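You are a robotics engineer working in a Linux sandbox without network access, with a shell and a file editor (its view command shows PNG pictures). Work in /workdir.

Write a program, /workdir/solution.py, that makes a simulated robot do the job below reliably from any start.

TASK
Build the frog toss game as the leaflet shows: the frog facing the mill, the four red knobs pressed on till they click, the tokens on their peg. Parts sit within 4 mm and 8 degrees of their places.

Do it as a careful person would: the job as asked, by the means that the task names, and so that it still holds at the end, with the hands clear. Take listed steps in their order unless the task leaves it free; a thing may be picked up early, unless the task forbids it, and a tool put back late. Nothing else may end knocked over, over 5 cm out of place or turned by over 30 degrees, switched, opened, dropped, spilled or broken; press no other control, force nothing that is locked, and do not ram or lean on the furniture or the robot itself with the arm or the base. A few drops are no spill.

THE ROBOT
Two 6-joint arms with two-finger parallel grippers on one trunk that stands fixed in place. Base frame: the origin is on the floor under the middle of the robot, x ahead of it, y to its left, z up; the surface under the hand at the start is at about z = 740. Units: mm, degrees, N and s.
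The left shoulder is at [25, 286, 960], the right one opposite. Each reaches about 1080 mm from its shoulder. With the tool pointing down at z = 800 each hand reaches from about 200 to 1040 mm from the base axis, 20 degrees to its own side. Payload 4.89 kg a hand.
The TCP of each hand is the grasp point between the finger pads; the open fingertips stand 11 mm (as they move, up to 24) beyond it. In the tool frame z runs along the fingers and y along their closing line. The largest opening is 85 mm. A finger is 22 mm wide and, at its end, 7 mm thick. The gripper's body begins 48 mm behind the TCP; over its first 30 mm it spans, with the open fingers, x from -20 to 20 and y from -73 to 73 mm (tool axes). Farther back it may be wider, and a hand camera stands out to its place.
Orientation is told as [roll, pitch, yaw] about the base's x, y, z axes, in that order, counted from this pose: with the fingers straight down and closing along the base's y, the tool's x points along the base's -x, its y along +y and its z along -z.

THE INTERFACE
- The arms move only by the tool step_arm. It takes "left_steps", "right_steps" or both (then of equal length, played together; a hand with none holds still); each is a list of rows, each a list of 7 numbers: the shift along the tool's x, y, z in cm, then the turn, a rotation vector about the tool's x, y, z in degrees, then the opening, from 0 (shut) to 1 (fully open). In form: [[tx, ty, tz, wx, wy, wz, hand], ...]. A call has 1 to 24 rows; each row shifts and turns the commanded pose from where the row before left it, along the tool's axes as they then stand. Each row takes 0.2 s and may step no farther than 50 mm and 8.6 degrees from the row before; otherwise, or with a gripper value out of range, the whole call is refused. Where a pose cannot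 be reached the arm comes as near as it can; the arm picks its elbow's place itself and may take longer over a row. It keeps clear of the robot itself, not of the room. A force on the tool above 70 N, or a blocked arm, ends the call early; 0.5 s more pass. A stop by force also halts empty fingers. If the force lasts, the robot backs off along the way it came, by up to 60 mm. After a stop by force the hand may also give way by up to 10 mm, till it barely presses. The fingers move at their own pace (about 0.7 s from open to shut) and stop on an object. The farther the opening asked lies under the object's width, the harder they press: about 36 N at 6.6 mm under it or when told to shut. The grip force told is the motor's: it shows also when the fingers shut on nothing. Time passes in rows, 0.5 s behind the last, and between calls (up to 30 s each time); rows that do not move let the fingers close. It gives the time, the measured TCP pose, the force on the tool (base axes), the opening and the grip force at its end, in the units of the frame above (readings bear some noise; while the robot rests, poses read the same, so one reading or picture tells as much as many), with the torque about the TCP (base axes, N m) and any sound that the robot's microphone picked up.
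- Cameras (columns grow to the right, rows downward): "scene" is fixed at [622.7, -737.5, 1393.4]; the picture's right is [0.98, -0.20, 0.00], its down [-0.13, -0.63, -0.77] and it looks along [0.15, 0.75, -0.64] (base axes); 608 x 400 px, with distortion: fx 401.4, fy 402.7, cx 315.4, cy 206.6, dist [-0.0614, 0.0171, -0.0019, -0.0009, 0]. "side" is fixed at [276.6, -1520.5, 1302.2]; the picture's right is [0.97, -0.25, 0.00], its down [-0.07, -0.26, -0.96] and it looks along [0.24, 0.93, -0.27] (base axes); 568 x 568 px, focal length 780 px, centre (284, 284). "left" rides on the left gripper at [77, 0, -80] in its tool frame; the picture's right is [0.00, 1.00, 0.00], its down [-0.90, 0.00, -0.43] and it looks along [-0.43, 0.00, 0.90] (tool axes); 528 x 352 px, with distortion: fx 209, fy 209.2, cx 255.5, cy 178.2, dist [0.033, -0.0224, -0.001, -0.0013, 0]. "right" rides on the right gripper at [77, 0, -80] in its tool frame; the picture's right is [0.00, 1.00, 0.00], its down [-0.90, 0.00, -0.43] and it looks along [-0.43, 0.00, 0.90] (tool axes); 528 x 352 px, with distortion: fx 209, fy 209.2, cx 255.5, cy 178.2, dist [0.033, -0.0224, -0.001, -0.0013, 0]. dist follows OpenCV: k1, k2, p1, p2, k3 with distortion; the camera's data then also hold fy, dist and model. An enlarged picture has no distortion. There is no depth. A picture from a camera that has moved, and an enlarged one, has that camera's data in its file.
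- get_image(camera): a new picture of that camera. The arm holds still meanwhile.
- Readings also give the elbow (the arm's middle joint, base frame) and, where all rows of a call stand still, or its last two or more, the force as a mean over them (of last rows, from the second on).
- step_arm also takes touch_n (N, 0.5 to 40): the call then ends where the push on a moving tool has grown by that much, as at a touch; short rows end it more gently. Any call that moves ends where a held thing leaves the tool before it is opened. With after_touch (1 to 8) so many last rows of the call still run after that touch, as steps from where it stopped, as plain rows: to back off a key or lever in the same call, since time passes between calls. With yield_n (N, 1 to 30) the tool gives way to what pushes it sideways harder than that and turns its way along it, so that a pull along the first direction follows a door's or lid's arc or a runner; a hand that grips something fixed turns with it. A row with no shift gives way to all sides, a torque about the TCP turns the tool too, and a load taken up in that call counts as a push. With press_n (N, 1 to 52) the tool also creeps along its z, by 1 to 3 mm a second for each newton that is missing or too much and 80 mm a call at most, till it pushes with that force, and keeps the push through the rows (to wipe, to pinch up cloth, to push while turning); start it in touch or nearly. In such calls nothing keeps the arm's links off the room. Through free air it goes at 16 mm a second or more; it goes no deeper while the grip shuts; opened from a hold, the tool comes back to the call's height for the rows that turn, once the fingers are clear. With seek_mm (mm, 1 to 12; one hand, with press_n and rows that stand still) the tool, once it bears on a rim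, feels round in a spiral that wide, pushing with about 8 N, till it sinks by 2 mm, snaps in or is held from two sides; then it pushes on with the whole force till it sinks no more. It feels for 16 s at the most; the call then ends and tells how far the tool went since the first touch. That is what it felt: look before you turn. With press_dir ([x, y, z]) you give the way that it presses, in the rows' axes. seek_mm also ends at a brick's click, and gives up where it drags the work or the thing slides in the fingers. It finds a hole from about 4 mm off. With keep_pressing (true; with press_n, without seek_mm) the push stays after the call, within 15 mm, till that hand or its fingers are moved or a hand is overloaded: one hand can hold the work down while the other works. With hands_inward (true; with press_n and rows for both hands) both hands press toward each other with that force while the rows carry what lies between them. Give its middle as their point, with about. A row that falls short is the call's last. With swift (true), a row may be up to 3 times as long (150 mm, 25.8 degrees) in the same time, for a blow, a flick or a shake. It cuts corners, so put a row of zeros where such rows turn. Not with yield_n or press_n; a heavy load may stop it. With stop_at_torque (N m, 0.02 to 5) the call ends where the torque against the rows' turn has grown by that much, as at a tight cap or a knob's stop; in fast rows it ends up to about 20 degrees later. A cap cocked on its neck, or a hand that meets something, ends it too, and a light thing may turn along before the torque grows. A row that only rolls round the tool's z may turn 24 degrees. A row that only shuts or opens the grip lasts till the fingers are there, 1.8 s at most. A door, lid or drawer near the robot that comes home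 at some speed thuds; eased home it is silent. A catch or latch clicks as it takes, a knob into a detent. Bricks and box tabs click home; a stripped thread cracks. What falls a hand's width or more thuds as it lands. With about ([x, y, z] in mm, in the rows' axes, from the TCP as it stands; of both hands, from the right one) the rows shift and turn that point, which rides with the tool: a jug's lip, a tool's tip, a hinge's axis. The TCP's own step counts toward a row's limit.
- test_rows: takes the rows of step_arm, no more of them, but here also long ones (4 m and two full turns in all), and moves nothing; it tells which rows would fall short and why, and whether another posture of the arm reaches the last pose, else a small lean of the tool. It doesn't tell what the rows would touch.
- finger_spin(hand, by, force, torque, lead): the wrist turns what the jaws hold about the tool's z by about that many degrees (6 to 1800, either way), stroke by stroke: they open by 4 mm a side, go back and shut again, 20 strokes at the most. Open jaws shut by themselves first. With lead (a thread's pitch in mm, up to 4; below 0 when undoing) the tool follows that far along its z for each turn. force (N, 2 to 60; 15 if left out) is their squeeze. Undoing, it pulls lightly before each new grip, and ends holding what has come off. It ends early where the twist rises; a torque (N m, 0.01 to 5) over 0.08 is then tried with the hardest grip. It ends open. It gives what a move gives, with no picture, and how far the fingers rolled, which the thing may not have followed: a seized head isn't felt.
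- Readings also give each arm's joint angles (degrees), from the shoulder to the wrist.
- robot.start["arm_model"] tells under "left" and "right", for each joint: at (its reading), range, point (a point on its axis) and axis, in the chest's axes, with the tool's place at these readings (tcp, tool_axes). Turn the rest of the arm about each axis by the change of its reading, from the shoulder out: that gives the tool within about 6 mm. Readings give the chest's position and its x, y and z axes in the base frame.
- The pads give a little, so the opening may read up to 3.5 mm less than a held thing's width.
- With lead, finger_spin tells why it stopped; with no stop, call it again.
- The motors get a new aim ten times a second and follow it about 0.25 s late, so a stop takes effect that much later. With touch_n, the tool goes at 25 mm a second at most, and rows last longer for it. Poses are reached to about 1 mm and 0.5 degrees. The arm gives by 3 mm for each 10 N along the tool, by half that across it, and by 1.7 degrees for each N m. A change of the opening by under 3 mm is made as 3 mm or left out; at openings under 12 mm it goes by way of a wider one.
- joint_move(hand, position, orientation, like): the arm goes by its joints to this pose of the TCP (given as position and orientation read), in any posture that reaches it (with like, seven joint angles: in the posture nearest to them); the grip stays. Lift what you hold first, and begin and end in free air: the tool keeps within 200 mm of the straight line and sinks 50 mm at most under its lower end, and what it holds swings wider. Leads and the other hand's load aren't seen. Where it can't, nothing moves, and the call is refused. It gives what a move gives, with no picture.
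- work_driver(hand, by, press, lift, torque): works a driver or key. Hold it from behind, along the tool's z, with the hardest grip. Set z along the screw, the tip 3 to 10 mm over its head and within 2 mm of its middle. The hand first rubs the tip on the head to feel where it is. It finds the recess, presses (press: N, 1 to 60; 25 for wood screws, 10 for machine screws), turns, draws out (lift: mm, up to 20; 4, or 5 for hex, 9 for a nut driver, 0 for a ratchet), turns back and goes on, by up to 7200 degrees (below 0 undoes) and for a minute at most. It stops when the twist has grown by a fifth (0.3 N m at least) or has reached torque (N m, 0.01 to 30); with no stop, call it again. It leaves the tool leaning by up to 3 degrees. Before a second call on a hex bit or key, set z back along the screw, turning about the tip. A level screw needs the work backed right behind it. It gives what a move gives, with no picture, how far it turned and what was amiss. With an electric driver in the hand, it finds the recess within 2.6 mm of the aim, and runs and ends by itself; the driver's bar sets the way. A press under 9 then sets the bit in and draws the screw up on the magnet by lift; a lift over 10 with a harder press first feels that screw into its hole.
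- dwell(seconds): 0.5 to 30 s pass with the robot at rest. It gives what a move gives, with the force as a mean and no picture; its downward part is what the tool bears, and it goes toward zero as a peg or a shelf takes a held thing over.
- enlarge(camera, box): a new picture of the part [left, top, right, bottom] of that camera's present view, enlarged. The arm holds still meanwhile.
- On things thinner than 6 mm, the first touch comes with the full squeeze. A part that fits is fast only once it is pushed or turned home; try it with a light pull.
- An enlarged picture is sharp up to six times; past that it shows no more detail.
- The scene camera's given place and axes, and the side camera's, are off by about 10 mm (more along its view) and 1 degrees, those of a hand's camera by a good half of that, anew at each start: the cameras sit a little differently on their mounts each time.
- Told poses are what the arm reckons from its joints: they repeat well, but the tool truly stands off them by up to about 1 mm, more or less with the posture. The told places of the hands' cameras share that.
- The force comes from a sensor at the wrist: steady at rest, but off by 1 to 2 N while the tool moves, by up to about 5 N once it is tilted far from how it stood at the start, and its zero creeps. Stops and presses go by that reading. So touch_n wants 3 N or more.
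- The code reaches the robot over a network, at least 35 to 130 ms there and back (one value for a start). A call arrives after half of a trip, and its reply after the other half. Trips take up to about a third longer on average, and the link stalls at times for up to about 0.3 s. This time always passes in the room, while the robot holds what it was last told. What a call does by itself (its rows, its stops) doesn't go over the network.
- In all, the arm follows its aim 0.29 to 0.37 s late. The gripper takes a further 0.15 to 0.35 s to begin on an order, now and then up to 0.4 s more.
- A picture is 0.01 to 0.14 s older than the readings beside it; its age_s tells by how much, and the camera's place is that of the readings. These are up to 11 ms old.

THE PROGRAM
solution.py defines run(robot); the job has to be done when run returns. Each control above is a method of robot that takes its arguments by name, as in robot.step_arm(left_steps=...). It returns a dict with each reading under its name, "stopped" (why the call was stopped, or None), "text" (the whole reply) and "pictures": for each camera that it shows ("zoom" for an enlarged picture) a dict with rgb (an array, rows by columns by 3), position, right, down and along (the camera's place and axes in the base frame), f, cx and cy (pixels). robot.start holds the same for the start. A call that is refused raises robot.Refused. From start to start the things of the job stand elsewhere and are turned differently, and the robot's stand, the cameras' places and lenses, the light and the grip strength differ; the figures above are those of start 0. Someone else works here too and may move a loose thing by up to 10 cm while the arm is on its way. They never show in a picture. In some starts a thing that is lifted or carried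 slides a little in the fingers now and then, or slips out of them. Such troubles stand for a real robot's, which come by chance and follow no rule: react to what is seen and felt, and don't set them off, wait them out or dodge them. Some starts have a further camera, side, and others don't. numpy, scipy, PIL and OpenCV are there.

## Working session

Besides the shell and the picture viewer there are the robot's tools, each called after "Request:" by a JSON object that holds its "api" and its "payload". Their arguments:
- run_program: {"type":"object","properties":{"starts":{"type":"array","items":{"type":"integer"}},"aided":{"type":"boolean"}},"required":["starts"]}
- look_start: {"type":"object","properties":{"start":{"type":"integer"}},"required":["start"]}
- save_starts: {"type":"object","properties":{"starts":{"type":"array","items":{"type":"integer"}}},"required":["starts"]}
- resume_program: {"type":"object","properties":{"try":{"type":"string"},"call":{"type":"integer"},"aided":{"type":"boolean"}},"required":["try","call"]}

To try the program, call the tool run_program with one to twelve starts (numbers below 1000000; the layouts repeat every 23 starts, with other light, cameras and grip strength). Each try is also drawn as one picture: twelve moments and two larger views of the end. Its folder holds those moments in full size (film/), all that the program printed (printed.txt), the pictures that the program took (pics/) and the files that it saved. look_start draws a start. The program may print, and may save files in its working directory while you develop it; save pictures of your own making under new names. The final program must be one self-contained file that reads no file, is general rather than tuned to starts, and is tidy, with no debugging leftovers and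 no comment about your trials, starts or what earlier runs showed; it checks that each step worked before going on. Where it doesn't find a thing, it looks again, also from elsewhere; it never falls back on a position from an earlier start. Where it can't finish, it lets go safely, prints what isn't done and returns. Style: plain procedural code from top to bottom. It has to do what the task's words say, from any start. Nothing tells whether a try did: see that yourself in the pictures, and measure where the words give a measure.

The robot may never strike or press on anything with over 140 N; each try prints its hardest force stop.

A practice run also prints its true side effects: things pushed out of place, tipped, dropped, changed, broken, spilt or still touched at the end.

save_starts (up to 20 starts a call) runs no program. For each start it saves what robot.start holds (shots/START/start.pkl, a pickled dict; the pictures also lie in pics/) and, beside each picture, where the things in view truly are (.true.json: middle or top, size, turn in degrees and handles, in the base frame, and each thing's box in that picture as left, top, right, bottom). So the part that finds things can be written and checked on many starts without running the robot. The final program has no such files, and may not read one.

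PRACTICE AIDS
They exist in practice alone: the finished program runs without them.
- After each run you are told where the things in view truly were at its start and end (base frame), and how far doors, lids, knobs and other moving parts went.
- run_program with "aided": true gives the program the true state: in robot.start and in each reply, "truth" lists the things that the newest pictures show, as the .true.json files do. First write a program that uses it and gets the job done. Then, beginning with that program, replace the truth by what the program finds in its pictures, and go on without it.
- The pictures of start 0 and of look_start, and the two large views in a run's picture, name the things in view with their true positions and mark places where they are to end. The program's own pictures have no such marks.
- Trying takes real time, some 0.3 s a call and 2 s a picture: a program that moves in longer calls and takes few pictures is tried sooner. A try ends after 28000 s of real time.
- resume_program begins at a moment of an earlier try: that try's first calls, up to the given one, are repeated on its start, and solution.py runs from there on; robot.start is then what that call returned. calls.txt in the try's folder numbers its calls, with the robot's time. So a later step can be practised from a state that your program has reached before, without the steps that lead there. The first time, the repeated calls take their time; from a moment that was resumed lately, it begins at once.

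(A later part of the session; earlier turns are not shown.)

```bash
cd /workdir; cat src/g_plan.py src/i_task.py
```

```text
# ---------------------------------------------------------------- room for the arms

def room(centres, radii, things, enough=15.0):
    """How far sets of balls stay from the table and from things; no more than enough is told."""
    flat, sizes = centres.reshape(-1, 3), np.broadcast_to(radii, centres.shape[:-1]).ravel()
    gaps = np.minimum(flat[:, 2] - sizes - TABLE, enough)
    for thing in things:
        corners = carry(thing.T, box(*zip(thing.model.low, thing.model.high)))
        near = np.arange(len(flat))
        for axis in (1, 0, 2):
            beyond = np.maximum(corners[:, axis].min() - flat[near, axis], flat[near, axis] - corners[:, axis].max())
            near = near[beyond < sizes[near] + gaps[near]]
        if len(near):
            gaps[near] = np.minimum(gaps[near], distance_to(thing.model.rough, carry(inv(thing.T), flat[near])) - sizes[near])
    return gaps.reshape(centres.shape[:-1]).min(-1)


def arm_room(hand, T, gap, things, enough=15.0):
    """The same for an arm at tool poses. Its big links count as a little bigger than they are."""
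    centres, radii = arm_balls(hand, T, gap)
    return room(centres, radii + np.minimum(radii * 0.2, 8) * (radii > 15), things, enough)


def between(mine, theirs, least):
    """The gap between two sets of balls, counting only those from some radius up."""
    (a, r), (b, s) = ((centres[..., radii >= least, :], radii[radii >= least]) for centres, radii in (mine, theirs))
    return (norm(a[..., None, :] - b[..., None, :, :]) - r[:, None] - s).min((-1, -2))


def arms_apart(hand, T, gap):
    """How far an arm at tool poses stays from the other arm. The robot itself keeps its big links a little apart."""
    mine, theirs = arm_balls(hand, T, gap), arm_balls(OTHER[hand], tool(OTHER[hand]), finger_gap(OTHER[hand]))
    return np.minimum(between(mine, theirs, 8), between(mine, theirs, 50) - 16)


def path_room(hand, path):
    """For each pose on a path, how clear the arm and what it holds stay; below zero where the arm cannot go."""
    held = world.held[hand]
    things = obstacles(held)
    gaps = np.minimum(arm_room(hand, path, finger_gap(hand), things), arms_apart(hand, path, finger_gap(hand)) - 12)
    if held:
        gaps = np.minimum(gaps, room(carry(path @ held.grip, held.model.dots), 3.0, things))
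    return np.where(posture(hand, path).spare < -1, -99, gaps)


def detours(hand, start, goal):
    """Lists of poses to pass between two others: none at first, then ever higher ones, then ones drawn in toward the shoulder."""
    yield []
    draws = [(0, 0), (60, 0), (0, 60), (60, 60), (160, 0), (0, 160), (160, 160)]
    for draw_in, height, lean in itertools.product(draws, (0, 15, 30, 50, 75, 130, 220), (1, 0.4)):
        yield [pose((*T[:2, 3], max(start[2, 3], goal[2, 3]) + height) + unit(SHOULDER * MIRROR[hand] - T[:3, 3]) * (by, by, 0),
                    tool_axes(hand, posture(hand, T).angles * (1, lean, lean, 1))) for T, by in zip((start, goal), draw_in)]


def route(hand, goal):
    """Tool poses that lead clear of everything to a goal, as low and direct as may be; None if none are found."""
    start = tool(hand)
    ends = path_room(hand, np.array([start, goal]))
    for stops in detours(hand, start, goal) if ends[1] > -5 else ():
        legs = list(zip([start] + stops, stops + [goal]))
        path = np.vstack([sweep(hand, A, B, 4) for A, B in legs])
        off = path[:, :3, 3] - np.array([start, goal])[:, None, :3, 3]
        needed = np.minimum(ends, 3)[:, None] - 0.5 + (norm(off[..., :2]) + np.maximum(abs(off[..., 2]) - 60, 0)) / 6
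        if posture(hand, path).spare.min() >= -1 and (path_room(hand, path) >= needed.min(0).clip(-5, 10)).all():
            return np.vstack([sweep(hand, A, B) for A, B in legs])
    return None


# ---------------------------------------------------------------- ways to hold a part

PINCHES = {"long divider": [(Y, 6, grid((0, 30, 60, 90), 0, 28)), (Z, 38, grid((25, 55, 85), BOTH, 19))],
           "short divider": [(Y, 6, grid((22, 50, 75), 0, 28)), (Z, 38, grid((25, 50, 75), BOTH, 19))],
           "deck": [(Y, 44, grid(0, 40, 21))],
           "knob": [(X, 18.6, grid(0, 0, (11, 14))), (Z, 25, grid(0, 0, 12))],
           "frog": [(X, 40.6, grid(0, (2, 8), 17)), (Y, 38.6, grid((-13, 13), 0, 14)), (X, 30.8, grid(0, -10, 41)),
                    (X, 12, grid(0, 0, 5)), (Y, 16, grid(0, 0, 5))],
           "back board": [(Y, 8, np.array([(x, 0, 76 - abs(x) / 5) for x in (0, -30, 30, -60, 60)])), (Z, 80, grid(0, 0, 51))],
           "post": [(X, 12, grid(0, 0, (25, 31))), (Y, 16, grid(0, 0, (25, 33))), (Z, 44, grid(0, 0, 22))],
           "mill": [(Y, 27.2, grid(0, 0, (-5, 2, 9))), (X, 42, grid(0, 0, 10))],
           "bridge": [(Y, 14, np.array([(0, 0, 51), (18, 0, 44)])), (X, 58, grid(0, 0, 24))],
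           "token": [(X, 32, grid(0, 0, 3.5))]}


@functools.cache
def grips(kind):
    """Tool poses in a part's frame that pinch it, their widths, and a cost for the less secure ones."""
    points, depth = bulk(kind)
    centre, found = points[depth < 0].mean(0), []
    for axis, width, contacts in PINCHES[kind]:
        contact, lean, roll, deep, aside = grid(range(len(contacts)), range(0, 360, 15), (0, 180), (2.5, 5, 9, 14), (-6, 0, 6)).T
        contact, along = contacts[contact.astype(int)], -X if axis is Z else -Z
        axes = turn(lean[:, None] * axis) @ np.c_[np.cross(axis, along), axis, along] @ turn(roll[:, None] * Z)
        T = pose(contact, axes) @ pose(np.c_[aside, 0 * aside, deep - fingertip(width)])
        balls = gripper_balls(width + 1.5)
        gaps = distance_to(SHAPES[kind].rough, carry(T, balls[:, :3]).reshape(-1, 3)).reshape(len(T), -1) - balls[:, 3]
        costs = 2.5 / deep + abs(aside) / 15 + norm((contact - centre)[:, :2]) / 60
        found.append([v[(gaps.min(1) > -0.6) & (gaps[:, balls[:, 3] > 5].min(1) > 3)] for v in (T, np.full(len(T), width), costs, aside == 0)])
    return SimpleNamespace(**dict(zip(("T", "width", "cost", "centred"), map(np.concatenate, zip(*found)))))


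def only(grip, chosen):
    return SimpleNamespace(**{name: values[chosen] for name, values in vars(grip).items()})


def hold_costs(hand, grip, poses, things, own=(), slack=8):
    """How awkward it is to hold a part with each grip (columns) at each of its poses (rows); inf where it can't be done."""
    costs, upward = np.full((len(poses), len(grip.T)), np.inf), poses[:, 2, :3]
    rows, columns = np.nonzero((upward @ grip.T[:, :3, 2].T < -0.48) & (abs(upward @ grip.T[:, :3, 1].T) < 0.6))
    T = poses[rows] @ grip.T[columns]
    spare = np.minimum(posture(hand, T).spare, posture(hand, shifted(T, Z * 50)).spare)
    cost = (angle(T[:, :3, 2], -Z) / 35) ** 2 + 4 * T[:, 2, 1] ** 2 + np.maximum(1 - spare / 30, 0) ** 2
    for other in world.failed:
        cost += 4 * ((norm(T[:, :2, 3] - other[:2, 3]) < 20) & (abs(T[:, :3, 1] @ other[:3, 1]) > 0.9) & (T[:, :3, 2] @ other[:3, 2] > 0.95))
    needed = 0.8 if slack > 6 else -0.3
    for width in np.unique(grip.width):
        some = np.flatnonzero((spare > 2) & (grip.width[columns] == width))
        for opening, height, others in ((slack, 0, [*things, *own]), (0, 0, things), (slack, 14, [*things, *own])):
            gaps = np.concatenate([arm_room(hand, shifted(T[part], Z * height), min(width + opening, 85), others, 6)
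                                   for part in np.array_split(some, len(some) // 1500 + 1)])
            cost[some] += 0.8 / np.maximum(gaps, 0.6)
            some = some[gaps > needed]
        costs[rows[some], columns[some]] = cost[some]
    return costs


PLAIN, TRICKY = [(0, 8)], [(0, 4.5), (-12, 15), (12, 15), (-24, 22), (24, 22)]


def picks(part, things, ways):
    """For each hand the grips that can take a part where it is, with their costs and the part's pose in the shut fingers.

    A way says by how many degrees the shutting fingers may turn the part, and how much wider than it they come down.
    """
    grip, found = grips(part.kind), {}
    sources = [turned_about(part.T, Z * skew, middle_of(part)) @ SYMMETRIES[part.kind] for skew, _ in ways]
    for hand in HANDS:
        costs = np.vstack([hold_costs(hand, grip, poses, things, [part], slack) + abs(skew) / 10 for poses, (skew, slack) in zip(sources, ways)])
        options = SimpleNamespace(T=grip.T, width=grip.width, cost=grip.cost + costs.min(0), source=np.vstack(sources)[costs.argmin(0)])
        if (costs < np.inf).any():
            found[hand] = only(options, options.cost < np.inf)
    return found


def plan_move(part, options, targets, extra=None):
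    """The cheapest of some picks that brings a part to one of some poses: seats, or stopovers with an extra cost each."""
    plans = []
    for hand, grip in options.items():
        costs = 1.5 * hold_costs(hand, grip, targets, obstacles(part)) + grip.cost + (0 if extra is None else extra[:, None])
        if (costs < np.inf).any():
            row, k = np.unravel_index(costs.argmin(), costs.shape)
            plans.append(SimpleNamespace(cost=costs.min(), part=part, hand=hand, source=grip.source[k], target=targets[row],
                                         grip=grip.T[k], width=grip.width[k], way="seat" if extra is None else "aside"))
    return cheapest(plans)


def cheapest(plans):
    return min(filter(None, plans), key=lambda plan: plan.cost, default=None)


# ---------------------------------------------------------------- ways to a seat that take two grips

def table_outline():
    """Lines around all that stands on the table, and one well back from its front: what lies within them is safe table top."""
    corners = np.vstack([carry(thing.T, thing.model.corners)[:, :2] for thing in world.things])
    return np.vstack([ConvexHull(corners).equations, (-1, 0, corners[:, 0].min() + 60)])


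def free_spots(part):
    """The roomiest places for a part: on the table's right, middle and left, and on the tray."""
    places = grid(np.arange(500, 900, 10), np.arange(-450, 451, 10), TABLE)
    gaps = 10 - off_table(places)
    zones = [abs(places[:, 1] - y) <= 150 for y in (-300, 0, 300)]
    for tray in all_of("tray"):
        flat = carry(tray.T, [(-70, -195, 16), (0, -195, 16), (70, -195, 16), (10, -130, 16), (70, -130, 16)])
        places, gaps = np.vstack([places, flat]), np.r_[gaps, np.full(len(flat), 65)]
        zones = [np.r_[zone, np.zeros(len(flat), bool)] for zone in zones] + [places[:, 2] > TABLE]
    for thing in obstacles(part):
        apart = distance_to(thing.model.rough, carry(inv(thing.T), places + Z * 6)) - 15 * (thing.kind == "cabinet")
        gaps = np.where((thing.kind == "tray") & (places[:, 2] > TABLE), gaps, np.minimum(gaps, apart))
    merit = np.minimum(gaps - part.model.radius, 70) - norm(places[:, :2] - (650, 0)) / 25
    best = [np.where(zone, merit, -999).argmax() for zone in zones]
    return [places[k] for k in best if gaps[k] > min(part.model.radius, 45)]


def lying_clear(part, lies):
    """Poses for a part on the free spots, in some ways of lying, in which it keeps clear of other things."""
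    round_part = len(SYMMETRIES[part.kind]) > 8
    poses = np.array([pose(spot) @ spin @ lie for spot in free_spots(part) for lie in lies
                      for spin in ANY_TURN[::24 if round_part and abs(lie[2, 2]) > 0.9999 else 2]]).reshape(-1, 4, 4)
    return poses[room(carry(shifted(poses, Z * 8), part.model.dots), 0.0, obstacles(part)) > 6]


def stopovers(part):
    """Poses in which a part may be put down to be taken anew, and what it costs to go on from each to a seat."""
    kind, like, rests = part.kind, SYMMETRIES[part.kind], lying_clear(part, steady_poses(part.kind))
    poses, grip = (rests[:, None] @ like).reshape(-1, 4, 4), only(grips(kind), grips(kind).centred)
    holds = np.hstack([hold_costs(hand, grip, poses, obstacles(part)) for hand in HANDS])
    holds = holds.reshape(len(rests), len(like), holds.shape[1]).min(1)
    seating = 1.5 * np.concatenate([hold_costs(hand, grip, seat_poses(kind), obstacles(part)).min(0) for hand in HANDS])
    costs = np.full(len(rests), 50.0)
    for _ in range(3):
        onward = np.minimum(seating, (1.5 * holds + costs[:, None]).min(0, initial=np.inf)) + np.tile(grip.cost, 2)
        costs = np.minimum(costs, 4 + (holds + onward).min(1))
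    return poses, costs.repeat(len(like))


def plan_aside(part):
    """A move that brings a part to a stopover or, failing that, gets a loose neighbour out of the way."""
    neighbours = sorted(loose(*SMALL), key=lambda other: norm(middle_of(other) - middle_of(part)))[:4]
    blockers = [other for other in neighbours if 0 < norm(middle_of(other) - middle_of(part)) < 110]
    for ways in (PLAIN, TRICKY):
        for mover in [part] + blockers:
            if mover is part or picks(part, obstacles(part, mover), ways):
                options = picks(mover, obstacles(mover), ways)
                plan = plan_move(mover, options, *stopovers(mover)) if options else None
                if plan:
                    return plan
    return None


def placed_balls(T, gap):
    balls = gripper_balls(gap)
    return carry(T, balls[:, :3]), balls[:, 3]


def meeting_pose(part, hand, first, second):
    """A pose in the air at which one hand can hold a part with a first grip and the other with a second; or None."""
    upright = pose(axes=turn(turn_onto(first[:3, 2] + second[:3, 2], -Z))) @ pose(-part.model.middle)
    spots = np.array([spot + Z * height for spot in [*free_spots(part), np.array([650, 0, TABLE])] for height in (110, 190)])
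    poses = (pose(spots)[:, None] @ ANY_TURN @ upright).reshape(-1, 4, 4)
    merit = np.minimum(room(carry(poses, part.model.dots), 0.0, obstacles(part), 30), 30)
    for holder, grip in ((hand, first), (OTHER[hand], second)):
        for T in (poses @ grip, poses @ grip @ pose(-Z * 70)):
            merit = np.min([merit, posture(holder, T).spare, arm_room(holder, T, 85, obstacles(part), 30)], 0)
    links = between(arm_balls(hand, poses @ first, 85), arm_balls(OTHER[hand], poses @ second, 85), 40)
    merit = np.minimum(merit, links - 20)
    return poses[(merit - poses[:, 2, 3] / 20).argmax()] if merit[(merit - poses[:, 2, 3] / 20).argmax()] > 12 else None


def go_together(first, first_width, second, second_width):
    """Whether two hands can hold a part with these grips at once, and each can open."""
    return 55 < angle(first[:3, 2], second[:3, 2]) < 150 and all(
        between(placed_balls(first, first_width + wider), placed_balls(second, second_width + wider), 0) > 14 for wider in (16, 0))


def plan_handover(part):
    """A pick by one hand, and a grip with which the other can take the part over in the air and bring it to a seat."""
    grip, plans = only(grips(part.kind), grips(part.kind).centred), []
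    for hand, options in picks(part, obstacles(part), PLAIN).items():
        seating = 1.5 * hold_costs(OTHER[hand], grip, seat_poses(part.kind), obstacles(part)).min(0) + grip.cost
        seconds = [(seating[j], like @ grip.T[j], grip.width[j]) for j in seating.argsort() if seating[j] < np.inf
                   for like in SYMMETRIES[part.kind]]
        pairs = []
        for i in options.cost.argsort()[:20]:
            fitting = (second for second in seconds if go_together(options.T[i], options.width[i], *second[1:]))
            pairs += [(options.cost[i] + cost + 4, i, second, width) for cost, second, width in itertools.islice(fitting, 0, 12, 3)]
        for cost, i, second, width in sorted(pairs, key=lambda pair: pair[0])[:16]:
            meeting = meeting_pose(part, hand, options.T[i], second)
            if meeting is not None:
                plans.append(SimpleNamespace(cost=cost, part=part, hand=hand, source=options.source[i], target=meeting, grip=options.T[i],
                                             width=options.width[i], way="across", second=second, second_width=width))
                break
    return cheapest(plans)


def plan_step(kind):
    """The best move for one of the loose parts of a kind: to its place, or where that is too awkward, to another grip."""
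    plans = [plan_move(part, picks(part, obstacles(part), PLAIN), seat_poses(kind)) for part in loose(kind)]
    if kind in (*DIVIDERS, "back board", "bridge") and all(plan is None or plan.cost > 13 for plan in plans):
        plans += map(plan_handover, loose(kind))
    if all(plan is None or plan.cost > 13 for plan in plans):
        plans.append(next(filter(None, map(plan_aside, loose(kind))), None))
    return cheapest(plans)


def easiest(hand, poses, extra=0):
    """Of some poses for the held part, the one that its present grip allows best; None if it allows none."""
    part = world.held[hand]
    grip = SimpleNamespace(T=inv(part.grip)[None], width=np.array([part.width]))
    costs = hold_costs(hand, grip, poses, obstacles(part), slack=6)[:, 0] + extra
    return poses[costs.argmin()] if (costs < np.inf).any() else None


def hemmed_in():
    """The small parts that no hand could well take once the game has grown up to their turn."""
    things, parts = world.things, []
    for kind in SEATS:
        coming = [new_thing(kind, T) for T in free_seats(kind)]
        for part in loose(kind) if kind in SMALL else []:
            parts += [] if picks(part, [thing for thing in things + coming[:4 * (kind == "knob")] if thing is not part], PLAIN) else [part]
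        things = [thing for thing in things if thing.kind != kind or thing.placed] + coming
    return parts


# ---------------------------------------------------------------- the job

def attempt(step, *details):
    """Tries a step, and tells whether it went without trouble."""
    try:
        step(*details)
    except (Trouble, world.robot.Refused, ValueError, IndexError, cv2.error) as trouble:
        print(f"Setback: {trouble}.")
        note("TROUBLE", trouble)
        return False
    return True


def holders():
    return [hand for hand in HANDS if world.held[hand]]


def back_off():
    """Lifts each hand that is close to something, and takes the free ones out of the way."""
    for hand in HANDS:
        if path_room(hand, tool(hand)[None])[0] < 10:
            attempt(rise, hand, 50)
    for hand in HANDS:
        attempt(park, hand)


def get_bearings():
    """Looks over the table, checks the cameras on what they show, and finds the things."""
    pictures = survey()
    calibrate(pictures)
    take_stock(pictures)


def adopt(kind):
    """Counts parts as set that are seen to sit in their places already."""
    for part in sorted(loose(kind), key=lambda part: middle_of(part)[2]):
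        T = min(seat_poses(kind), key=lambda T: norm(carry(T, part.model.dots) - dots_of(part)).sum())
        if sits(part, T) and part not in world.held.values():
            part.placed, part.seat, part.finished = True, inv(base_of(kind).T) @ T, kind not in ("knob", "mill")
            note("adopted", kind)


def look_around(kind):
    """Looks anew wherever something is in doubt, and all over the table if no part of a kind is left to be set."""
    while world.doubts:
        take_stock(survey(world.doubts.pop()))
    adopt(kind)
    for _ in range(3):
        if missing(kind) and not loose(kind):
            take_stock(survey())
            adopt(kind)


def carry_out(plan):
    part = plan.part
    note("PLAN", part.kind, plan.hand, plan.way, "" if plan.way == "seat" else "to %s t%.0f" % (plan.target[:3, 3].round(), angle(plan.target[:3, 2], Z)), "cost %.1f width %.0f tilts %.0f %.0f" % (plan.cost, plan.width, angle((plan.source @ plan.grip)[:3, 2], -Z), angle((plan.target @ plan.grip)[:3, 2], -Z)), middle_of(part).round())
    take(plan)
    if plan.way == "aside":
        put_down(plan.hand, plan.target)
    elif plan.way == "across":
        hand_over(plan)


def deliver(hand):
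    """Brings the held part to the seat that suits its grip best. If none does, or it has failed twice, puts it down."""
    part, snaps = world.held[hand], world.snaps
    play = Z * (PLAY[part.kind] - 1.5)
    part.tries += 1
    T = easiest(hand, shifted(seat_poses(part.kind), play)) if part.tries < 3 else None
    if T is None:
        return put_away(hand)
    seat = inv(base_of(part.kind).T) @ shifted(T, -play)
    set_in(hand, seat)
    confirm(part, seat)
    part.finished |= part.kind == "knob" and world.snaps > snaps


def advance(kind):
    """Does one step toward setting all parts of a kind."""
    checkpoint(kind)
    unfinished = [part for part in placed(kind) if not part.finished]
    if holders():
        hand = holders()[0]
        deliver(hand) if world.held[hand].kind == kind else put_away(hand)
    elif unfinished:
        press(unfinished[0]) if kind == "knob" else square(unfinished[0])
    else:
        plan = plan_step(kind)
        carry_out(plan) if plan else drag(loose(kind)[0])


def set_all(kind):
    for _ in range(14 + 6 * COUNTS[kind]):
        attempt(look_around, kind)
        if not (loose(kind) or any(not part.finished for part in placed(kind))):
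            break
        if not attempt(advance, kind):
            back_off()


def make_room():
    """Moves parts aside that the growing game would shut in."""
    if RESUME: return  # dev
    for part in hemmed_in():
        plan = plan_aside(part)
        if plan:
            carry_out(plan)


def inspect():
    take_stock(survey(middle_of(all_of("cabinet")[0])))


def build():
    """Builds the game in the leaflet's order, looks it over, and makes good what is amiss."""
    for _ in range(3):
        if any(map(missing, COUNTS)):
            attempt(get_bearings)
    if not all_of("cabinet"):
        return
    world.table = table_outline()
    if not attempt(make_room):
        back_off()
    for _ in range(2):
        for kind in SEATS:
            if ready(kind):
                set_all(kind)
        attempt(inspect)
        if all(map(done, SEATS)):
            break


def let_go_safely(hand):
    """Empties a hand: onto a free spot or, failing that, onto whatever is under it."""
    if not attempt(put_away, hand) and world.held[hand]:
        lower(hand, shifted(tool(hand), Z * (TABLE - dots_of(world.held[hand])[:, 2].min())), 3)
        let_go(hand)


def run(robot):
    vars(world).update(robot=robot, now=robot.start, things=[], doubts=[], failed=[], mistakes=[], snaps=0,
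                       table=np.zeros((1, 3)), chance=np.random.default_rng(0), held=dict.fromkeys(HANDS),
                       opening=dict.fromkeys(HANDS, 85.0), mount=dict.fromkeys(HANDS, CAMERA))
    world.aim = {hand: tool(hand) for hand in HANDS}
    view = robot.start["pictures"]["left"]
    vars(LENS).update(f=view["f"], centre=np.array([view["cx"], view["cy"]]), size=np.array(view["rgb"].shape[1::-1]))
    begin(robot)  # dev
    build()
    for hand in holders():
        attempt(let_go_safely, hand)
    back_off()
    undone = [kind for kind in SEATS if not done(kind)]
    print("Not done: " + ", ".join(undone) if undone else "The game is built.")
    finish()  # dev
```

```bash
cd /workdir; cat src/h_act.py
```

```text
# ---------------------------------------------------------------- moving

PARKED = {hand: pose((430, 560, 1080) * MIRROR[hand], np.diag([-1, 1, -1])) for hand in HANDS}


def lose(part, why):
    """Gives up what was known of a part's place; it will be looked for around there."""
    world.things.remove(part)
    world.doubts.append(middle_of(part))
    world.held = {hand: None if held is part else held for hand, held in world.held.items()}
    raise Trouble(f"the {part.kind} {why}")


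def move(hand, path, within=4, **options):
    """Follows a path, sees to it that nothing held is lost and that the tool gets within so many mm. Tells why it stopped early."""
    stopped = follow(hand, path, **options)
    carry_along()
    world.snaps += "snap" in str(world.now.get("heard"))
    for holder, part in world.held.items():
        if part and ("left the tool" in str(stopped) or finger_gap(holder) < 1.5):
            note("lost at", tool(holder)[:3, 3], stopped, finger_gap(holder), "since taken %.0f s" % (world.now["time_s"] - world.taken))
            lose(part, "has slipped out of the fingers")
    if fell_short() and norm(carry(tool(hand), 60 * np.eye(3)) - carry(path[-1], 60 * np.eye(3))).max() > within:
        world.failed.append(path[-1])
        note("short", remarks())
        raise Trouble(f"the {hand} arm cannot get there")
    return stopped


def go(hand, T, **options):
    return move(hand, sweep(hand, tool(hand), T), **options)


def lower(hand, T, step, force=4):
    """Goes straight to a pose, so many mm a row, till something is touched. Tells whether it was."""
    count = int(norm(T[:3, 3] - tool(hand)[:3, 3]) / step + 1)
    return bool(move(hand, pose(np.linspace(world.aim[hand][:3, 3], T[:3, 3], count + 1)[1:], T[:3, :3]), touch_n=force))


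def rise(hand, height):
    """Goes up by so much, drawing in toward the shoulder if the arm needs that."""
    inward = unit((SHOULDER * MIRROR[hand] - tool(hand)[:3, 3]) * (1, 1, 0))
    goals = shifted(tool(hand), Z * height + np.outer((0, 8, 20), inward))
    go(hand, goals[(posture(hand, goals).spare > 0).argmax()])


def travel(hand, goal, within=4):
    path = route(hand, goal)
    crowded = path is None or arms_apart(hand, goal, finger_gap(hand)) < 35
    if crowded and not world.held[OTHER[hand]] and route(OTHER[hand], PARKED[OTHER[hand]]) is not None:
        park(OTHER[hand])
        path = route(hand, goal)
    path = meddle(hand, path)  # dev
    if path is None:
        world.failed.append(goal)
        raise Trouble(f"the {hand} arm finds no clear way")
    stopped = move(hand, path, within)
    if stopped:
        world.doubts.append(tool(hand)[:3, 3])
        raise Trouble(f"the {hand} arm was stopped on its way: {stopped}")


def park(hand):
    if not world.held[hand] and norm(tool(hand)[:3, 3] - PARKED[hand][:3, 3]) > 10:
        travel(hand, PARKED[hand])


# ---------------------------------------------------------------- looking

def preview(hand, T):
    """What is known of the picture that a hand's camera would take from a tool pose."""
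    balls = zip(arm_balls(hand, T, finger_gap(hand)), arm_balls(OTHER[hand], tool(OTHER[hand]), finger_gap(OTHER[hand])))
    return SimpleNamespace(eye=T @ world.mount[hand], f=LENS.f, centre=LENS.centre, rgb=np.empty(LENS.size[::-1]),
                           balls=[np.concatenate(part) for part in balls])


def look_at(hand, points, detail=2.6):
    """Pictures by a hand's camera that cover some points with about so many pixels to the mm."""
    view = preview(hand, tool(hand))
    pixels = project(view, points)
    low, high = (pixels.min(0) - 10).clip(0, LENS.size - 10), (pixels.max(0) + 10).clip(10, LENS.size)
    zoom = np.clip(detail * norm(points.mean(0) - view.eye[:3, 3]) / LENS.f, 1, 5)
    tiles = np.ceil((high - low) / LENS.size * zoom - 0.1).astype(int).clip(1)
    size = (high - low) / tiles
    return [enlarge(hand, low + (tile + 0.5) * size, min((LENS.size / size).min(), 6)) for tile in grid(*map(range, tiles))]


def look_with_both(part, base):
    """Pictures by both cameras of a part and of what it goes onto."""
    near = np.vstack([dots_of(part), dots_of(part) - Z * 20])
    if part.model.radius > 70:
        return [picture for hand in HANDS for picture in look_at(hand, np.vstack([near, dots_of(base)]))]
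    return [picture for hand in HANDS for picture in look_at(hand, near) + look_at(hand, dots_of(base), 1.2)]


def insight(thing, picture):
    """How firmly the edges that a picture can show pin a thing down: an information matrix for its shift and turn."""
    points, stretches = outline(thing, picture)
    back = picture.eye[:3, 3] - points
    across = np.cross(unit(back), stretches)
    slopes = unit(across) * (200 / (norm(back) + 100))[:, None]
    rows = np.c_[slopes, np.cross(points - middle_of(thing), slopes) / thing.model.radius]
    return rows.T * norm(across) @ rows / thing.model.radius


def clear_stations(hand, tools):
    """Which tool poses a hand can take with room to spare."""
    clear = posture(hand, tools).spare > 5
    for other in world.failed:
        clear &= norm(tools[:, :3, 3] - other[:3, 3]) > 40
    clear[clear] = arm_room(hand, tools[clear], finger_gap(hand), world.things, 30) > 22
    clear[clear] = arms_apart(hand, tools[clear], finger_gap(hand)) > 40
    return clear


def watch(hand, things, pictures=()):
    """Takes a hand's camera to where it adds the most to what some pictures show of things."""
    thing = things[0]
    choices = grid(np.arange(0, 360, 20), (20, 38, 54, 68), np.array([150, 210, 290, 380]) + thing.model.radius, (0, -90, 90, 180))
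    tools = np.array([station(middle_of(thing), *choice) for choice in choices])
    effort, nearest = choices[:, 2] + abs(choices[:, 3]) / 4 - posture(hand, tools).spare.clip(0, 30), {}
    for k in sorted(np.flatnonzero(clear_stations(hand, tools)), key=effort.__getitem__):
        nearest.setdefault(tuple(choices[k, :2]), tools[k])
    known = [0.02 * np.eye(6) + sum(insight(thing, picture) for picture in pictures) for thing in things]

    def doubt(T):
        return sum(np.trace(inv(before + insight(thing, preview(hand, T)))) for thing, before in zip(things, known))

    for T in sorted(nearest.values(), key=doubt)[:8]:
        if route(hand, T) is not None:
            return travel(hand, T, 40)
    note("no place to watch from")


SURVEY = [(880, 100, 0, 45, 560), (680, 440, 80, 35, 430), (620, 230, 140, 20, 330), (890, 150, 0, 15, 380),
          (830, 150, -75, 35, 430), (670, 40, -135, 30, 480), (620, 330, 0, 20, 290), (560, 110, -15, 28, 330)]


def stations_around(hand, place):
    """Tool poses from which a hand's camera sees a place from different sides."""
    stations = []
    for azimuth in np.array([-150, -75, 0, 75]) * MIRROR[hand][1] + world.chance.uniform(-25, 25):
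        tools = np.array([station(place, azimuth, *choice) for choice in grid((30, 18, 45), (300, 380), (0, -90, 90))])
        stations += list(tools[clear_stations(hand, tools)][:1])
    return stations


def survey(near=None):
    """Pictures from stations of the free hands: of what is near a place, or of the whole table, each time a little differently."""
    pictures = []
    for hand in [hand for hand in HANDS if not world.held[hand]]:
        park(OTHER[hand])
        side, choices = MIRROR[hand][1], SURVEY + world.chance.normal(0, (30, 40, 20, 3, 0), (len(SURVEY), 5)) * bool(world.things)
        stations = [station(np.array([x, side * y, TABLE]), side * azimuth, *rest) for x, y, azimuth, *rest in choices]
        for goal in stations if near is None else stations_around(hand, np.array([*near[:2], TRAY])):
            if arm_room(hand, goal, 85, world.things, 30) > 22 and route(hand, goal) is not None:
                travel(hand, goal, 200)
                pictures += [enlarge(hand, middle, 2.8) for middle in grid((100, 260, 420), (62, 165))]
    return pictures


# ---------------------------------------------------------------- taking and putting down

def widest_opening(hand, T, width):
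    """The opening, at most 24 mm more than a part's width, that leaves the fingers the most room at a pose."""
    openings = np.minimum(width + np.array([4.5, 6, 8, 12, 15, 19, 24]), 85)
    gaps = [arm_room(hand, np.array([T, shifted(T, Z * 14)]), opening, world.things).min() for opening in openings]
    return openings[np.argmax(gaps + np.minimum(openings - width, 12) / 8)]


def headroom(part, T):
    """How far a tool has to rise from a pose to be clear of a part."""
    return max(dots_of(part)[:, 2].max() - T[2, 3], 0) + 45


def pinch(hand, grasp, width, back):
    """Comes in to a grasp, feeling its way, and shuts the fingers. If they hold nothing of the width, it opens and goes back."""
    lower(hand, grasp, 4, 5)
    if norm(tool(hand)[:3, 3] - grasp[:3, 3]) < 2.5:
        set_fingers(hand, 0)
    note("shut gap %.1f of %.1f" % (finger_gap(hand), width), delta(grasp, tool(hand)), world.now[hand + "_wrist_force"])
    if -4 < finger_gap(hand) - width < 1.5 and world.opening[hand] == 0:
        return True
    world.failed.append(grasp)
    set_fingers(hand, widest_opening(hand, grasp, max(width, finger_gap(hand))))
    go(hand, back)
    return False


def hover(hand, part, grasp):
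    """Looks at a part from over a grasp and, if need be, from elsewhere. Gives the grasp for where the part is seen."""
    before, pictures = part.T, []
    over = shifted(grasp, Z * headroom(part, grasp))
    for last in (False, True):
        travel(hand, over)
        pictures += look_at(hand, dots_of(part))
        starts = [shifted(turned_about(before, Z * yaw, middle_of(part)), (x, y, 0))
                  for x, y, yaw in [(0, 0, 0), *grid((-3, 3), (-3, 3), (-8, 8))]]
        found = best_fit([part], [RESTING], pictures, starts, (3, 2), 0.7)[0]
        note("hover", part.kind, hand, "found %.2f" % found, delta(before, part.T, part), "open", world.opening[hand])
        show(pictures, [part], "hover")
        if found > 0.72 or found > (0.45 if last else 0.58) and stands_out(part, pictures):
            return part.T @ inv(before) @ grasp
        part.T = before
        if not last:
            watch(hand, [part], pictures)
            pictures += look_at(hand, dots_of(part))
    world.mistakes.append(middle_of(part))
    lose(part, "is not where it was")


def take(plan):
    """Looks at a part from close by, grips it and lifts it."""
    hand, part, grasp = plan.hand, plan.part, plan.source @ plan.grip
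    park(OTHER[hand])
    world.opening[hand] = widest_opening(hand, grasp, plan.width)
    grasp = hover(hand, part, grasp)
    go(hand, shifted(grasp, Z * (headroom(part, grasp) - 20)))
    if not pinch(hand, grasp, plan.width, shifted(grasp, Z * headroom(part, grasp))):
        world.mistakes += [middle_of(part)] * 2 * int(part.merit < 1)
        lose(part, "could not be gripped")
    part.grip, part.width = shifted(inv(plan.grip), (inv(tool(hand)) @ grasp)[:3, 3] * (1, 0, 1)), plan.width
    world.held[hand], part.tries = part, 0
    world.taken = world.now["time_s"]  # dev
    rise(hand, 45)


def let_go(hand):
    part = world.held[hand]
    set_fingers(hand, widest_opening(hand, tool(hand), part.width))
    world.held[hand] = None
    rise(hand, headroom(part, tool(hand)))


def put_down(hand, T):
    """Sets the held part down at a pose."""
    part = world.held[hand]
    travel(hand, shifted(T, Z * 25) @ inv(part.grip))
    lower(hand, shifted(T, -Z * 3) @ inv(part.grip), 1.5)
    note("put down", delta(T, part.T))
    part.T = T
    let_go(hand)


def put_away(hand):
    """Sets the held part down wherever its grip allows: so that it rests, or failing that just as it hangs."""
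    part = world.held[hand]
    T = easiest(hand, *stopovers(part))
    if T is None:
        hanging = spun(180, Y) @ part.grip @ pose(part.model.middle)
        hanging = pose(axes=hanging[:3, :3]) @ pose(-part.model.middle)
        T = easiest(hand, lying_clear(part, shifted(hanging, np.outer(np.array([0, 8]) - carry(hanging, part.model.corners)[:, 2].min(), Z))))
    if T is None:
        raise Trouble(f"there is no place to put the {part.kind} down")
    put_down(hand, T)


def see_in_hand(hand, pictures, *others):
    """Fits the held part, which may have slid or swung between the fingers, and other things that stand. Tells what is found."""
    part, T = world.held[hand], tool(hand)
    between_pads = point(T, Z * (fingertip(part.width) - 8))
    starts = [shifted(turned_about(part.T, T[:3, 1] * pitch, between_pads), -Z * slide)
              for pitch, slide in grid((0, -5, 5, -11, 11, -20, 20), (0, 3.5))]
    spreads = [(T[:3, :3], (1.5, 0.4, 1.5, 0.7, 4, 0.7))] + [STANDING] * len(others)
    things, before = [part, *others], [part.T] + [other.T for other in others]
    found = best_fit(things, spreads, pictures, starts, (2.5, 1.5) if part.kind in SMALL else (6, 3, 1.5), 0.72)
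    note("look", found.round(2), *[delta(T0, t.T, t, T if t is part else None) for t, T0 in zip(things, before)])
    show(pictures, things, "over")
    for thing, T0, share in zip(things, before, found):
        if share < 0.35:
            thing.T = T0
    part.grip = inv(T) @ part.T
    carry_along()
    return found


def hand_over(plan):
    """Passes the held part to the other hand."""
    giver, taker, part, back = plan.hand, OTHER[plan.hand], plan.part, pose(-Z * 60)
    travel(giver, plan.target @ inv(part.grip))
    world.opening[taker] = plan.second_width + 16
    travel(taker, part.T @ plan.second @ back)
    if see_in_hand(giver, [picture for hand in HANDS for picture in look_at(hand, dots_of(part), 2)])[0] < 0.35:
        raise Trouble(f"the {part.kind} is not seen in the fingers")
    grasp = part.T @ plan.second
    go(taker, grasp @ pose(-Z * 30))
    if not pinch(taker, grasp, plan.second_width, grasp @ back):
        raise Trouble(f"the {part.kind} could not be taken over")
    opened = part.width + 16
    part.grip, part.width = shifted(inv(plan.second), (inv(tool(taker)) @ grasp)[:3, 3] * (1, 0, 1)), plan.second_width
    world.held = {giver: None, taker: part}
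    set_fingers(giver, opened)
    go(giver, tool(giver) @ back)
    park(giver)


# ---------------------------------------------------------------- setting a part in its place

DEPTHS = {"long divider": 42, "short divider": 42, "deck": 23, "knob": 11, "frog": 12, "back board": 11, "post": 11, "mill": 9,
          "bridge": 11, "token": 30}
PLAY = dict.fromkeys(DEPTHS, 2.5) | {"knob": 5.5, "token": 8}


def measure(hand, base):
    """Looks how the held part sits in the fingers and where its base stands."""
    part = world.held[hand]
    found = see_in_hand(hand, look_with_both(part, base), base)
    if found[1] < 0.35:
        world.doubts.append(middle_of(base))
    if found.min() < 0.35:
        raise Trouble(f"the {(part, base)[found.argmin()].kind} is not seen where it should be")


def foot_offset(part, T):
    """How far the foot of a part lies from where it would at another pose: sideways at the most, and upward at the most."""
    foot = part.model.corners[part.model.corners[:, 2] < part.model.low[2] + 2.1]
    foot = np.array([-37 * X, 37 * X]) if part.kind == "mill" else np.zeros((1, 3)) if part.kind in ("knob", "token") else foot
    offsets = carry(part.T, foot) - carry(T, foot)
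    return norm(offsets[:, :2]).max(), offsets[:, 2].max()


def sits(part, T):
    """Whether a part is in the place of a pose. A knob stands a little high till it is pressed."""
    aside, above = foot_offset(part, T)
    leaning = 0 if part.kind == "mill" else angle(part.T[:3, 2], T[:3, 2])
    return aside < 2.5 and -3 < above < (5 if part.kind == "knob" else 2.5) and leaning < 7


def line_up(hand, T):
    """Brings the held part to a pose. The arm's steps are coarse, so it comes up to it anew till it is close."""
    part = world.held[hand]
    goal = T @ inv(part.grip)
    go(hand, goal)
    for count in range(8):
        if norm((part.T - T)[:2, 3]) < 0.2 + 0.03 * count:
            break
        move(hand, [shifted(goal, (2, 2, 2)), goal])


def set_in(hand, seat):
    """Lowers the held part into its place, with the other hand's camera looking on."""
    part = world.held[hand]
    base, depth = base_of(part.kind), DEPTHS[part.kind]
    if part.kind == "token":
        depth -= 7 * len(placed("token"))

    def above(height):
        return shifted(base.T @ seat, Z * height)

    def tool_above(height):
        return above(height) @ inv(part.grip)

    travel(hand, tool_above(depth + 14))
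    views = []
    for attempt in range(6):
        if attempt % 2 == 0:
            watch(OTHER[hand], [part, base], [preview(hand, tool(hand)), *views])
            views.append(preview(OTHER[hand], tool(OTHER[hand])))
            measure(hand, base)
        for _ in range(3):
            heights = np.array([tool_above(depth + 5), tool_above(PLAY[part.kind] - 1)])
            if posture(hand, heights).spare.min() < -1 or arm_room(hand, heights, part.width, obstacles(part)).min() < -1:
                raise Trouble(f"the {part.kind} sits askew in the fingers")
            go(hand, tool_above(depth + 5))
            before = inv(base.T) @ part.T
            measure(hand, base)
            if foot_offset(part, base.T @ before)[0] < 0.6:
                break
        line_up(hand, above(depth + 2))
        touched = lower(hand, tool_above(depth - 5), 1)
        note("entry", attempt, touched, delta(above(depth), part.T), world.now[hand + "_wrist_force"])
        if not touched and part.model.radius > 70:
            measure(hand, base)
            touched = foot_offset(part, above(depth - 5))[1] > 2.5
        if touched and attempt and part.kind not in DIVIDERS:
            move(hand, [tool(hand)], press_n=10, seek_mm=2, press_dir=(-tool(hand)[2, :3]).tolist())
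            note("seek", delta(above(depth), part.T), remarks()[:150])
            touched = part.T[2, 3] > above(depth - 3)[2, 3]
        if not touched:
            lower(hand, shifted(world.aim[hand], Z * (above(-1)[2, 3] - part.T[2, 3])), 1.5, 6)
            measure(hand, base)
            note("foot", np.round(foot_offset(part, above(0)), 1), world.now[hand + "_wrist_force"])
            if foot_offset(part, above(0))[1] < PLAY[part.kind]:
                return let_go(hand)
        rise(hand, max(depth + 6 + above(0)[2, 3] - part.T[2, 3], 6))
    world.failed.append(tool_above(0))
    raise Trouble(f"the {part.kind} does not go in")


def see_seated(part, seat):
    """Looks at a part in its place, and gives the pose that it should have there. The mill may have spun on its axle."""
    base = base_of(part.kind)
    part.T = base.T @ seat
    starts = part.T @ spun(np.array([0, -15, 15, -30, 30, 45] if part.kind == "mill" else [0]), X)
    pictures = look_with_both(part, base)
    found = best_fit([part, base], [(np.eye(3), (1, 1, 3, 3, 3, 3)), STANDING], pictures, starts, (3,), 0.7)[0]
    note("SET", part.kind, "%.2f" % found, delta(base.T @ seat, part.T, part, base.T), np.round(foot_offset(part, base.T @ seat), 1))
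    show(pictures, [part, base], "set")
    if found < 0.35 or not sits(part, base.T @ seat):
        lose(part, "does not sit in its place")
    return base.T @ seat


def confirm(part, seat):
    """Counts a part that was let go as set if it is seen in its place. A knob still has to click, the mill to stand square."""
    T = see_seated(part, seat)
    part.placed, part.seat, part.upward = True, seat, part.T[:3, :3] @ T[2, :3]
    part.finished = part.kind != "knob" and (part.kind != "mill" or angle(part.upward, Z) < 5)
    carry_along()


def downward_axes(place):
    """Tool axes that point down at a place, upright or leaning a little toward a shoulder."""
    leanings = turn([np.cross(unit((place - SHOULDER * MIRROR[hand]) * (1, 1, 0)), Z) * lean for hand in HANDS for lean in (0, 10, 20)])
    return (leanings[:, None] @ (ANY_TURN @ spun(180, Y))[:, :3, :3]).reshape(-1, 3, 3)


def feel_top(part, top, axes):
    """Brings shut fingertips down on a point of a part, by the hand and with those of some tool axes that suit best."""
    tools, choices = pose(top, axes) @ pose(-Z * fingertip(0)), []
    for hand in HANDS:
        spare = np.minimum(posture(hand, shifted(tools, Z * 50)).spare, 10 * arm_room(hand, tools, 0, obstacles(part)))
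        efforts = angle(tools[:, :3, 2], -Z) + norm(turn_of(tools[:, :3, :3] @ tool(hand)[:3, :3].T)) / 30 - spare.clip(None, 30)
        choices.append((efforts.min() + norm(tool(hand)[:3, 3] - top) / 50, hand, tools[efforts.argmin()]))
    _, hand, goal = min(choices, key=lambda choice: choice[0])
    world.opening[hand] = 0
    travel(hand, shifted(goal, Z * 40))
    go(hand, shifted(goal, Z * 15))
    lower(hand, shifted(goal, -Z * 3), 1.5)
    note("touch", part.kind, hand, delta(goal, tool(hand)), world.now[hand + "_wrist_force"])
    return hand


def stand_back(hand, part):
    """Opens the fingers over a part, so that both cameras can see it."""
    set_fingers(hand, 50)
    watch(OTHER[hand], [part], [preview(hand, tool(hand))])


def press(knob):
    """Presses a knob on till it clicks, or is seen to be right down."""
    top, snaps = point(knob.T, Z * 25), world.snaps
    hand = feel_top(knob, top, downward_axes(top))
    for force in (20, 35, 52):
        move(hand, [tool(hand)] * 4, press_n=force, press_dir=(-tool(hand)[2, :3]).tolist())
        if world.snaps > snaps:
            break
    note("pressed", force, world.snaps - snaps)
    rise(hand, 70)
    knob.finished = world.snaps > snaps
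    if not knob.finished:
        stand_back(hand, knob)
        knob.finished = foot_offset(knob, see_seated(knob, knob.seat))[1] < 0.9
        carry_along()


def square(mill):
    """Turns the seated mill back to how the leaflet shows it, and a shade beyond, with the fingertips between its upper paddles."""
    mill.tries += 1
    hand = feel_top(mill, middle_of(mill) + 15 * mill.upward, (spun(heading(mill.T[:3, 0])) @ HALF_TURN @ spun(180, Y))[:, :3, :3])
    beyond = -1.3 * unit(mill.upward * (1, 1, 0))
    lower(hand, pose(middle_of(mill) + beyond + Z * (8.5 + fingertip(0)), world.aim[hand][:3, :3]), 1)
    note("squared", delta(pose(middle_of(mill) + Z * fingertip(0)), tool(hand))[:19])
    rise(hand, 50)
    stand_back(hand, mill)
    confirm(mill, mill.seat)
    mill.finished |= mill.tries > 3


def drag(part):
    """Draws a part that no hand can take toward more room, with the shut fingertips on top of it."""
    others, (centre, body) = obstacles(part), coloured_body(part.kind)
    places = carry(part.T, centre + 0.6 * body[:25])[:, :2]
    tops, axes = np.c_[places, ground(places, [part])], downward_axes(middle_of(part))[:12]
    gaps = [room(*placed_balls(pose(top, axes) @ pose(-Z * fingertip(0)), 0), others, 8).max() for top in tops]
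    top = tops[np.argmax(gaps - norm(tops - middle_of(part)) / 20)]
    hand = feel_top(part, top, downward_axes(top)) if max(gaps) > 0.5 and part.merit > 0.9 else None
    if not (hand and world.now["stopped"]):
        world.mistakes.append(middle_of(part))
        lose(part, "lies where no hand can take it")
    ways = np.linspace(4, 48, 12)[:, None] * ANY_TURN[:, None, :3, 0]

    def merit(way):
        tools, ahead = shifted(tool(hand), way), dots_of(part) + Z * 4 + way[::2, None]
        gaps = np.array([clearance(points, others) for points in ahead])
        beyond = max(off_table(middle_of(part) + way[-1]) + 20, 0)
        hand_gap = min(arm_room(hand, tools, 0, others).min(), posture(hand, tools).spare.min(), 1)
        return gaps.clip(None, 30).mean() + 3 * gaps.min(1).clip(None, 0).mean() - beyond / 3 + 10 * hand_gap + world.chance.uniform()

    move(hand, shifted(tool(hand), max(ways, key=merit)), press_n=6, press_dir=(-tool(hand)[2, :3]).tolist())
    note("dragged", part.kind, top, tool(hand)[:3, 3], remarks()[:200])
    rise(hand, 50)
    lose(part, "had to be drawn out")
```

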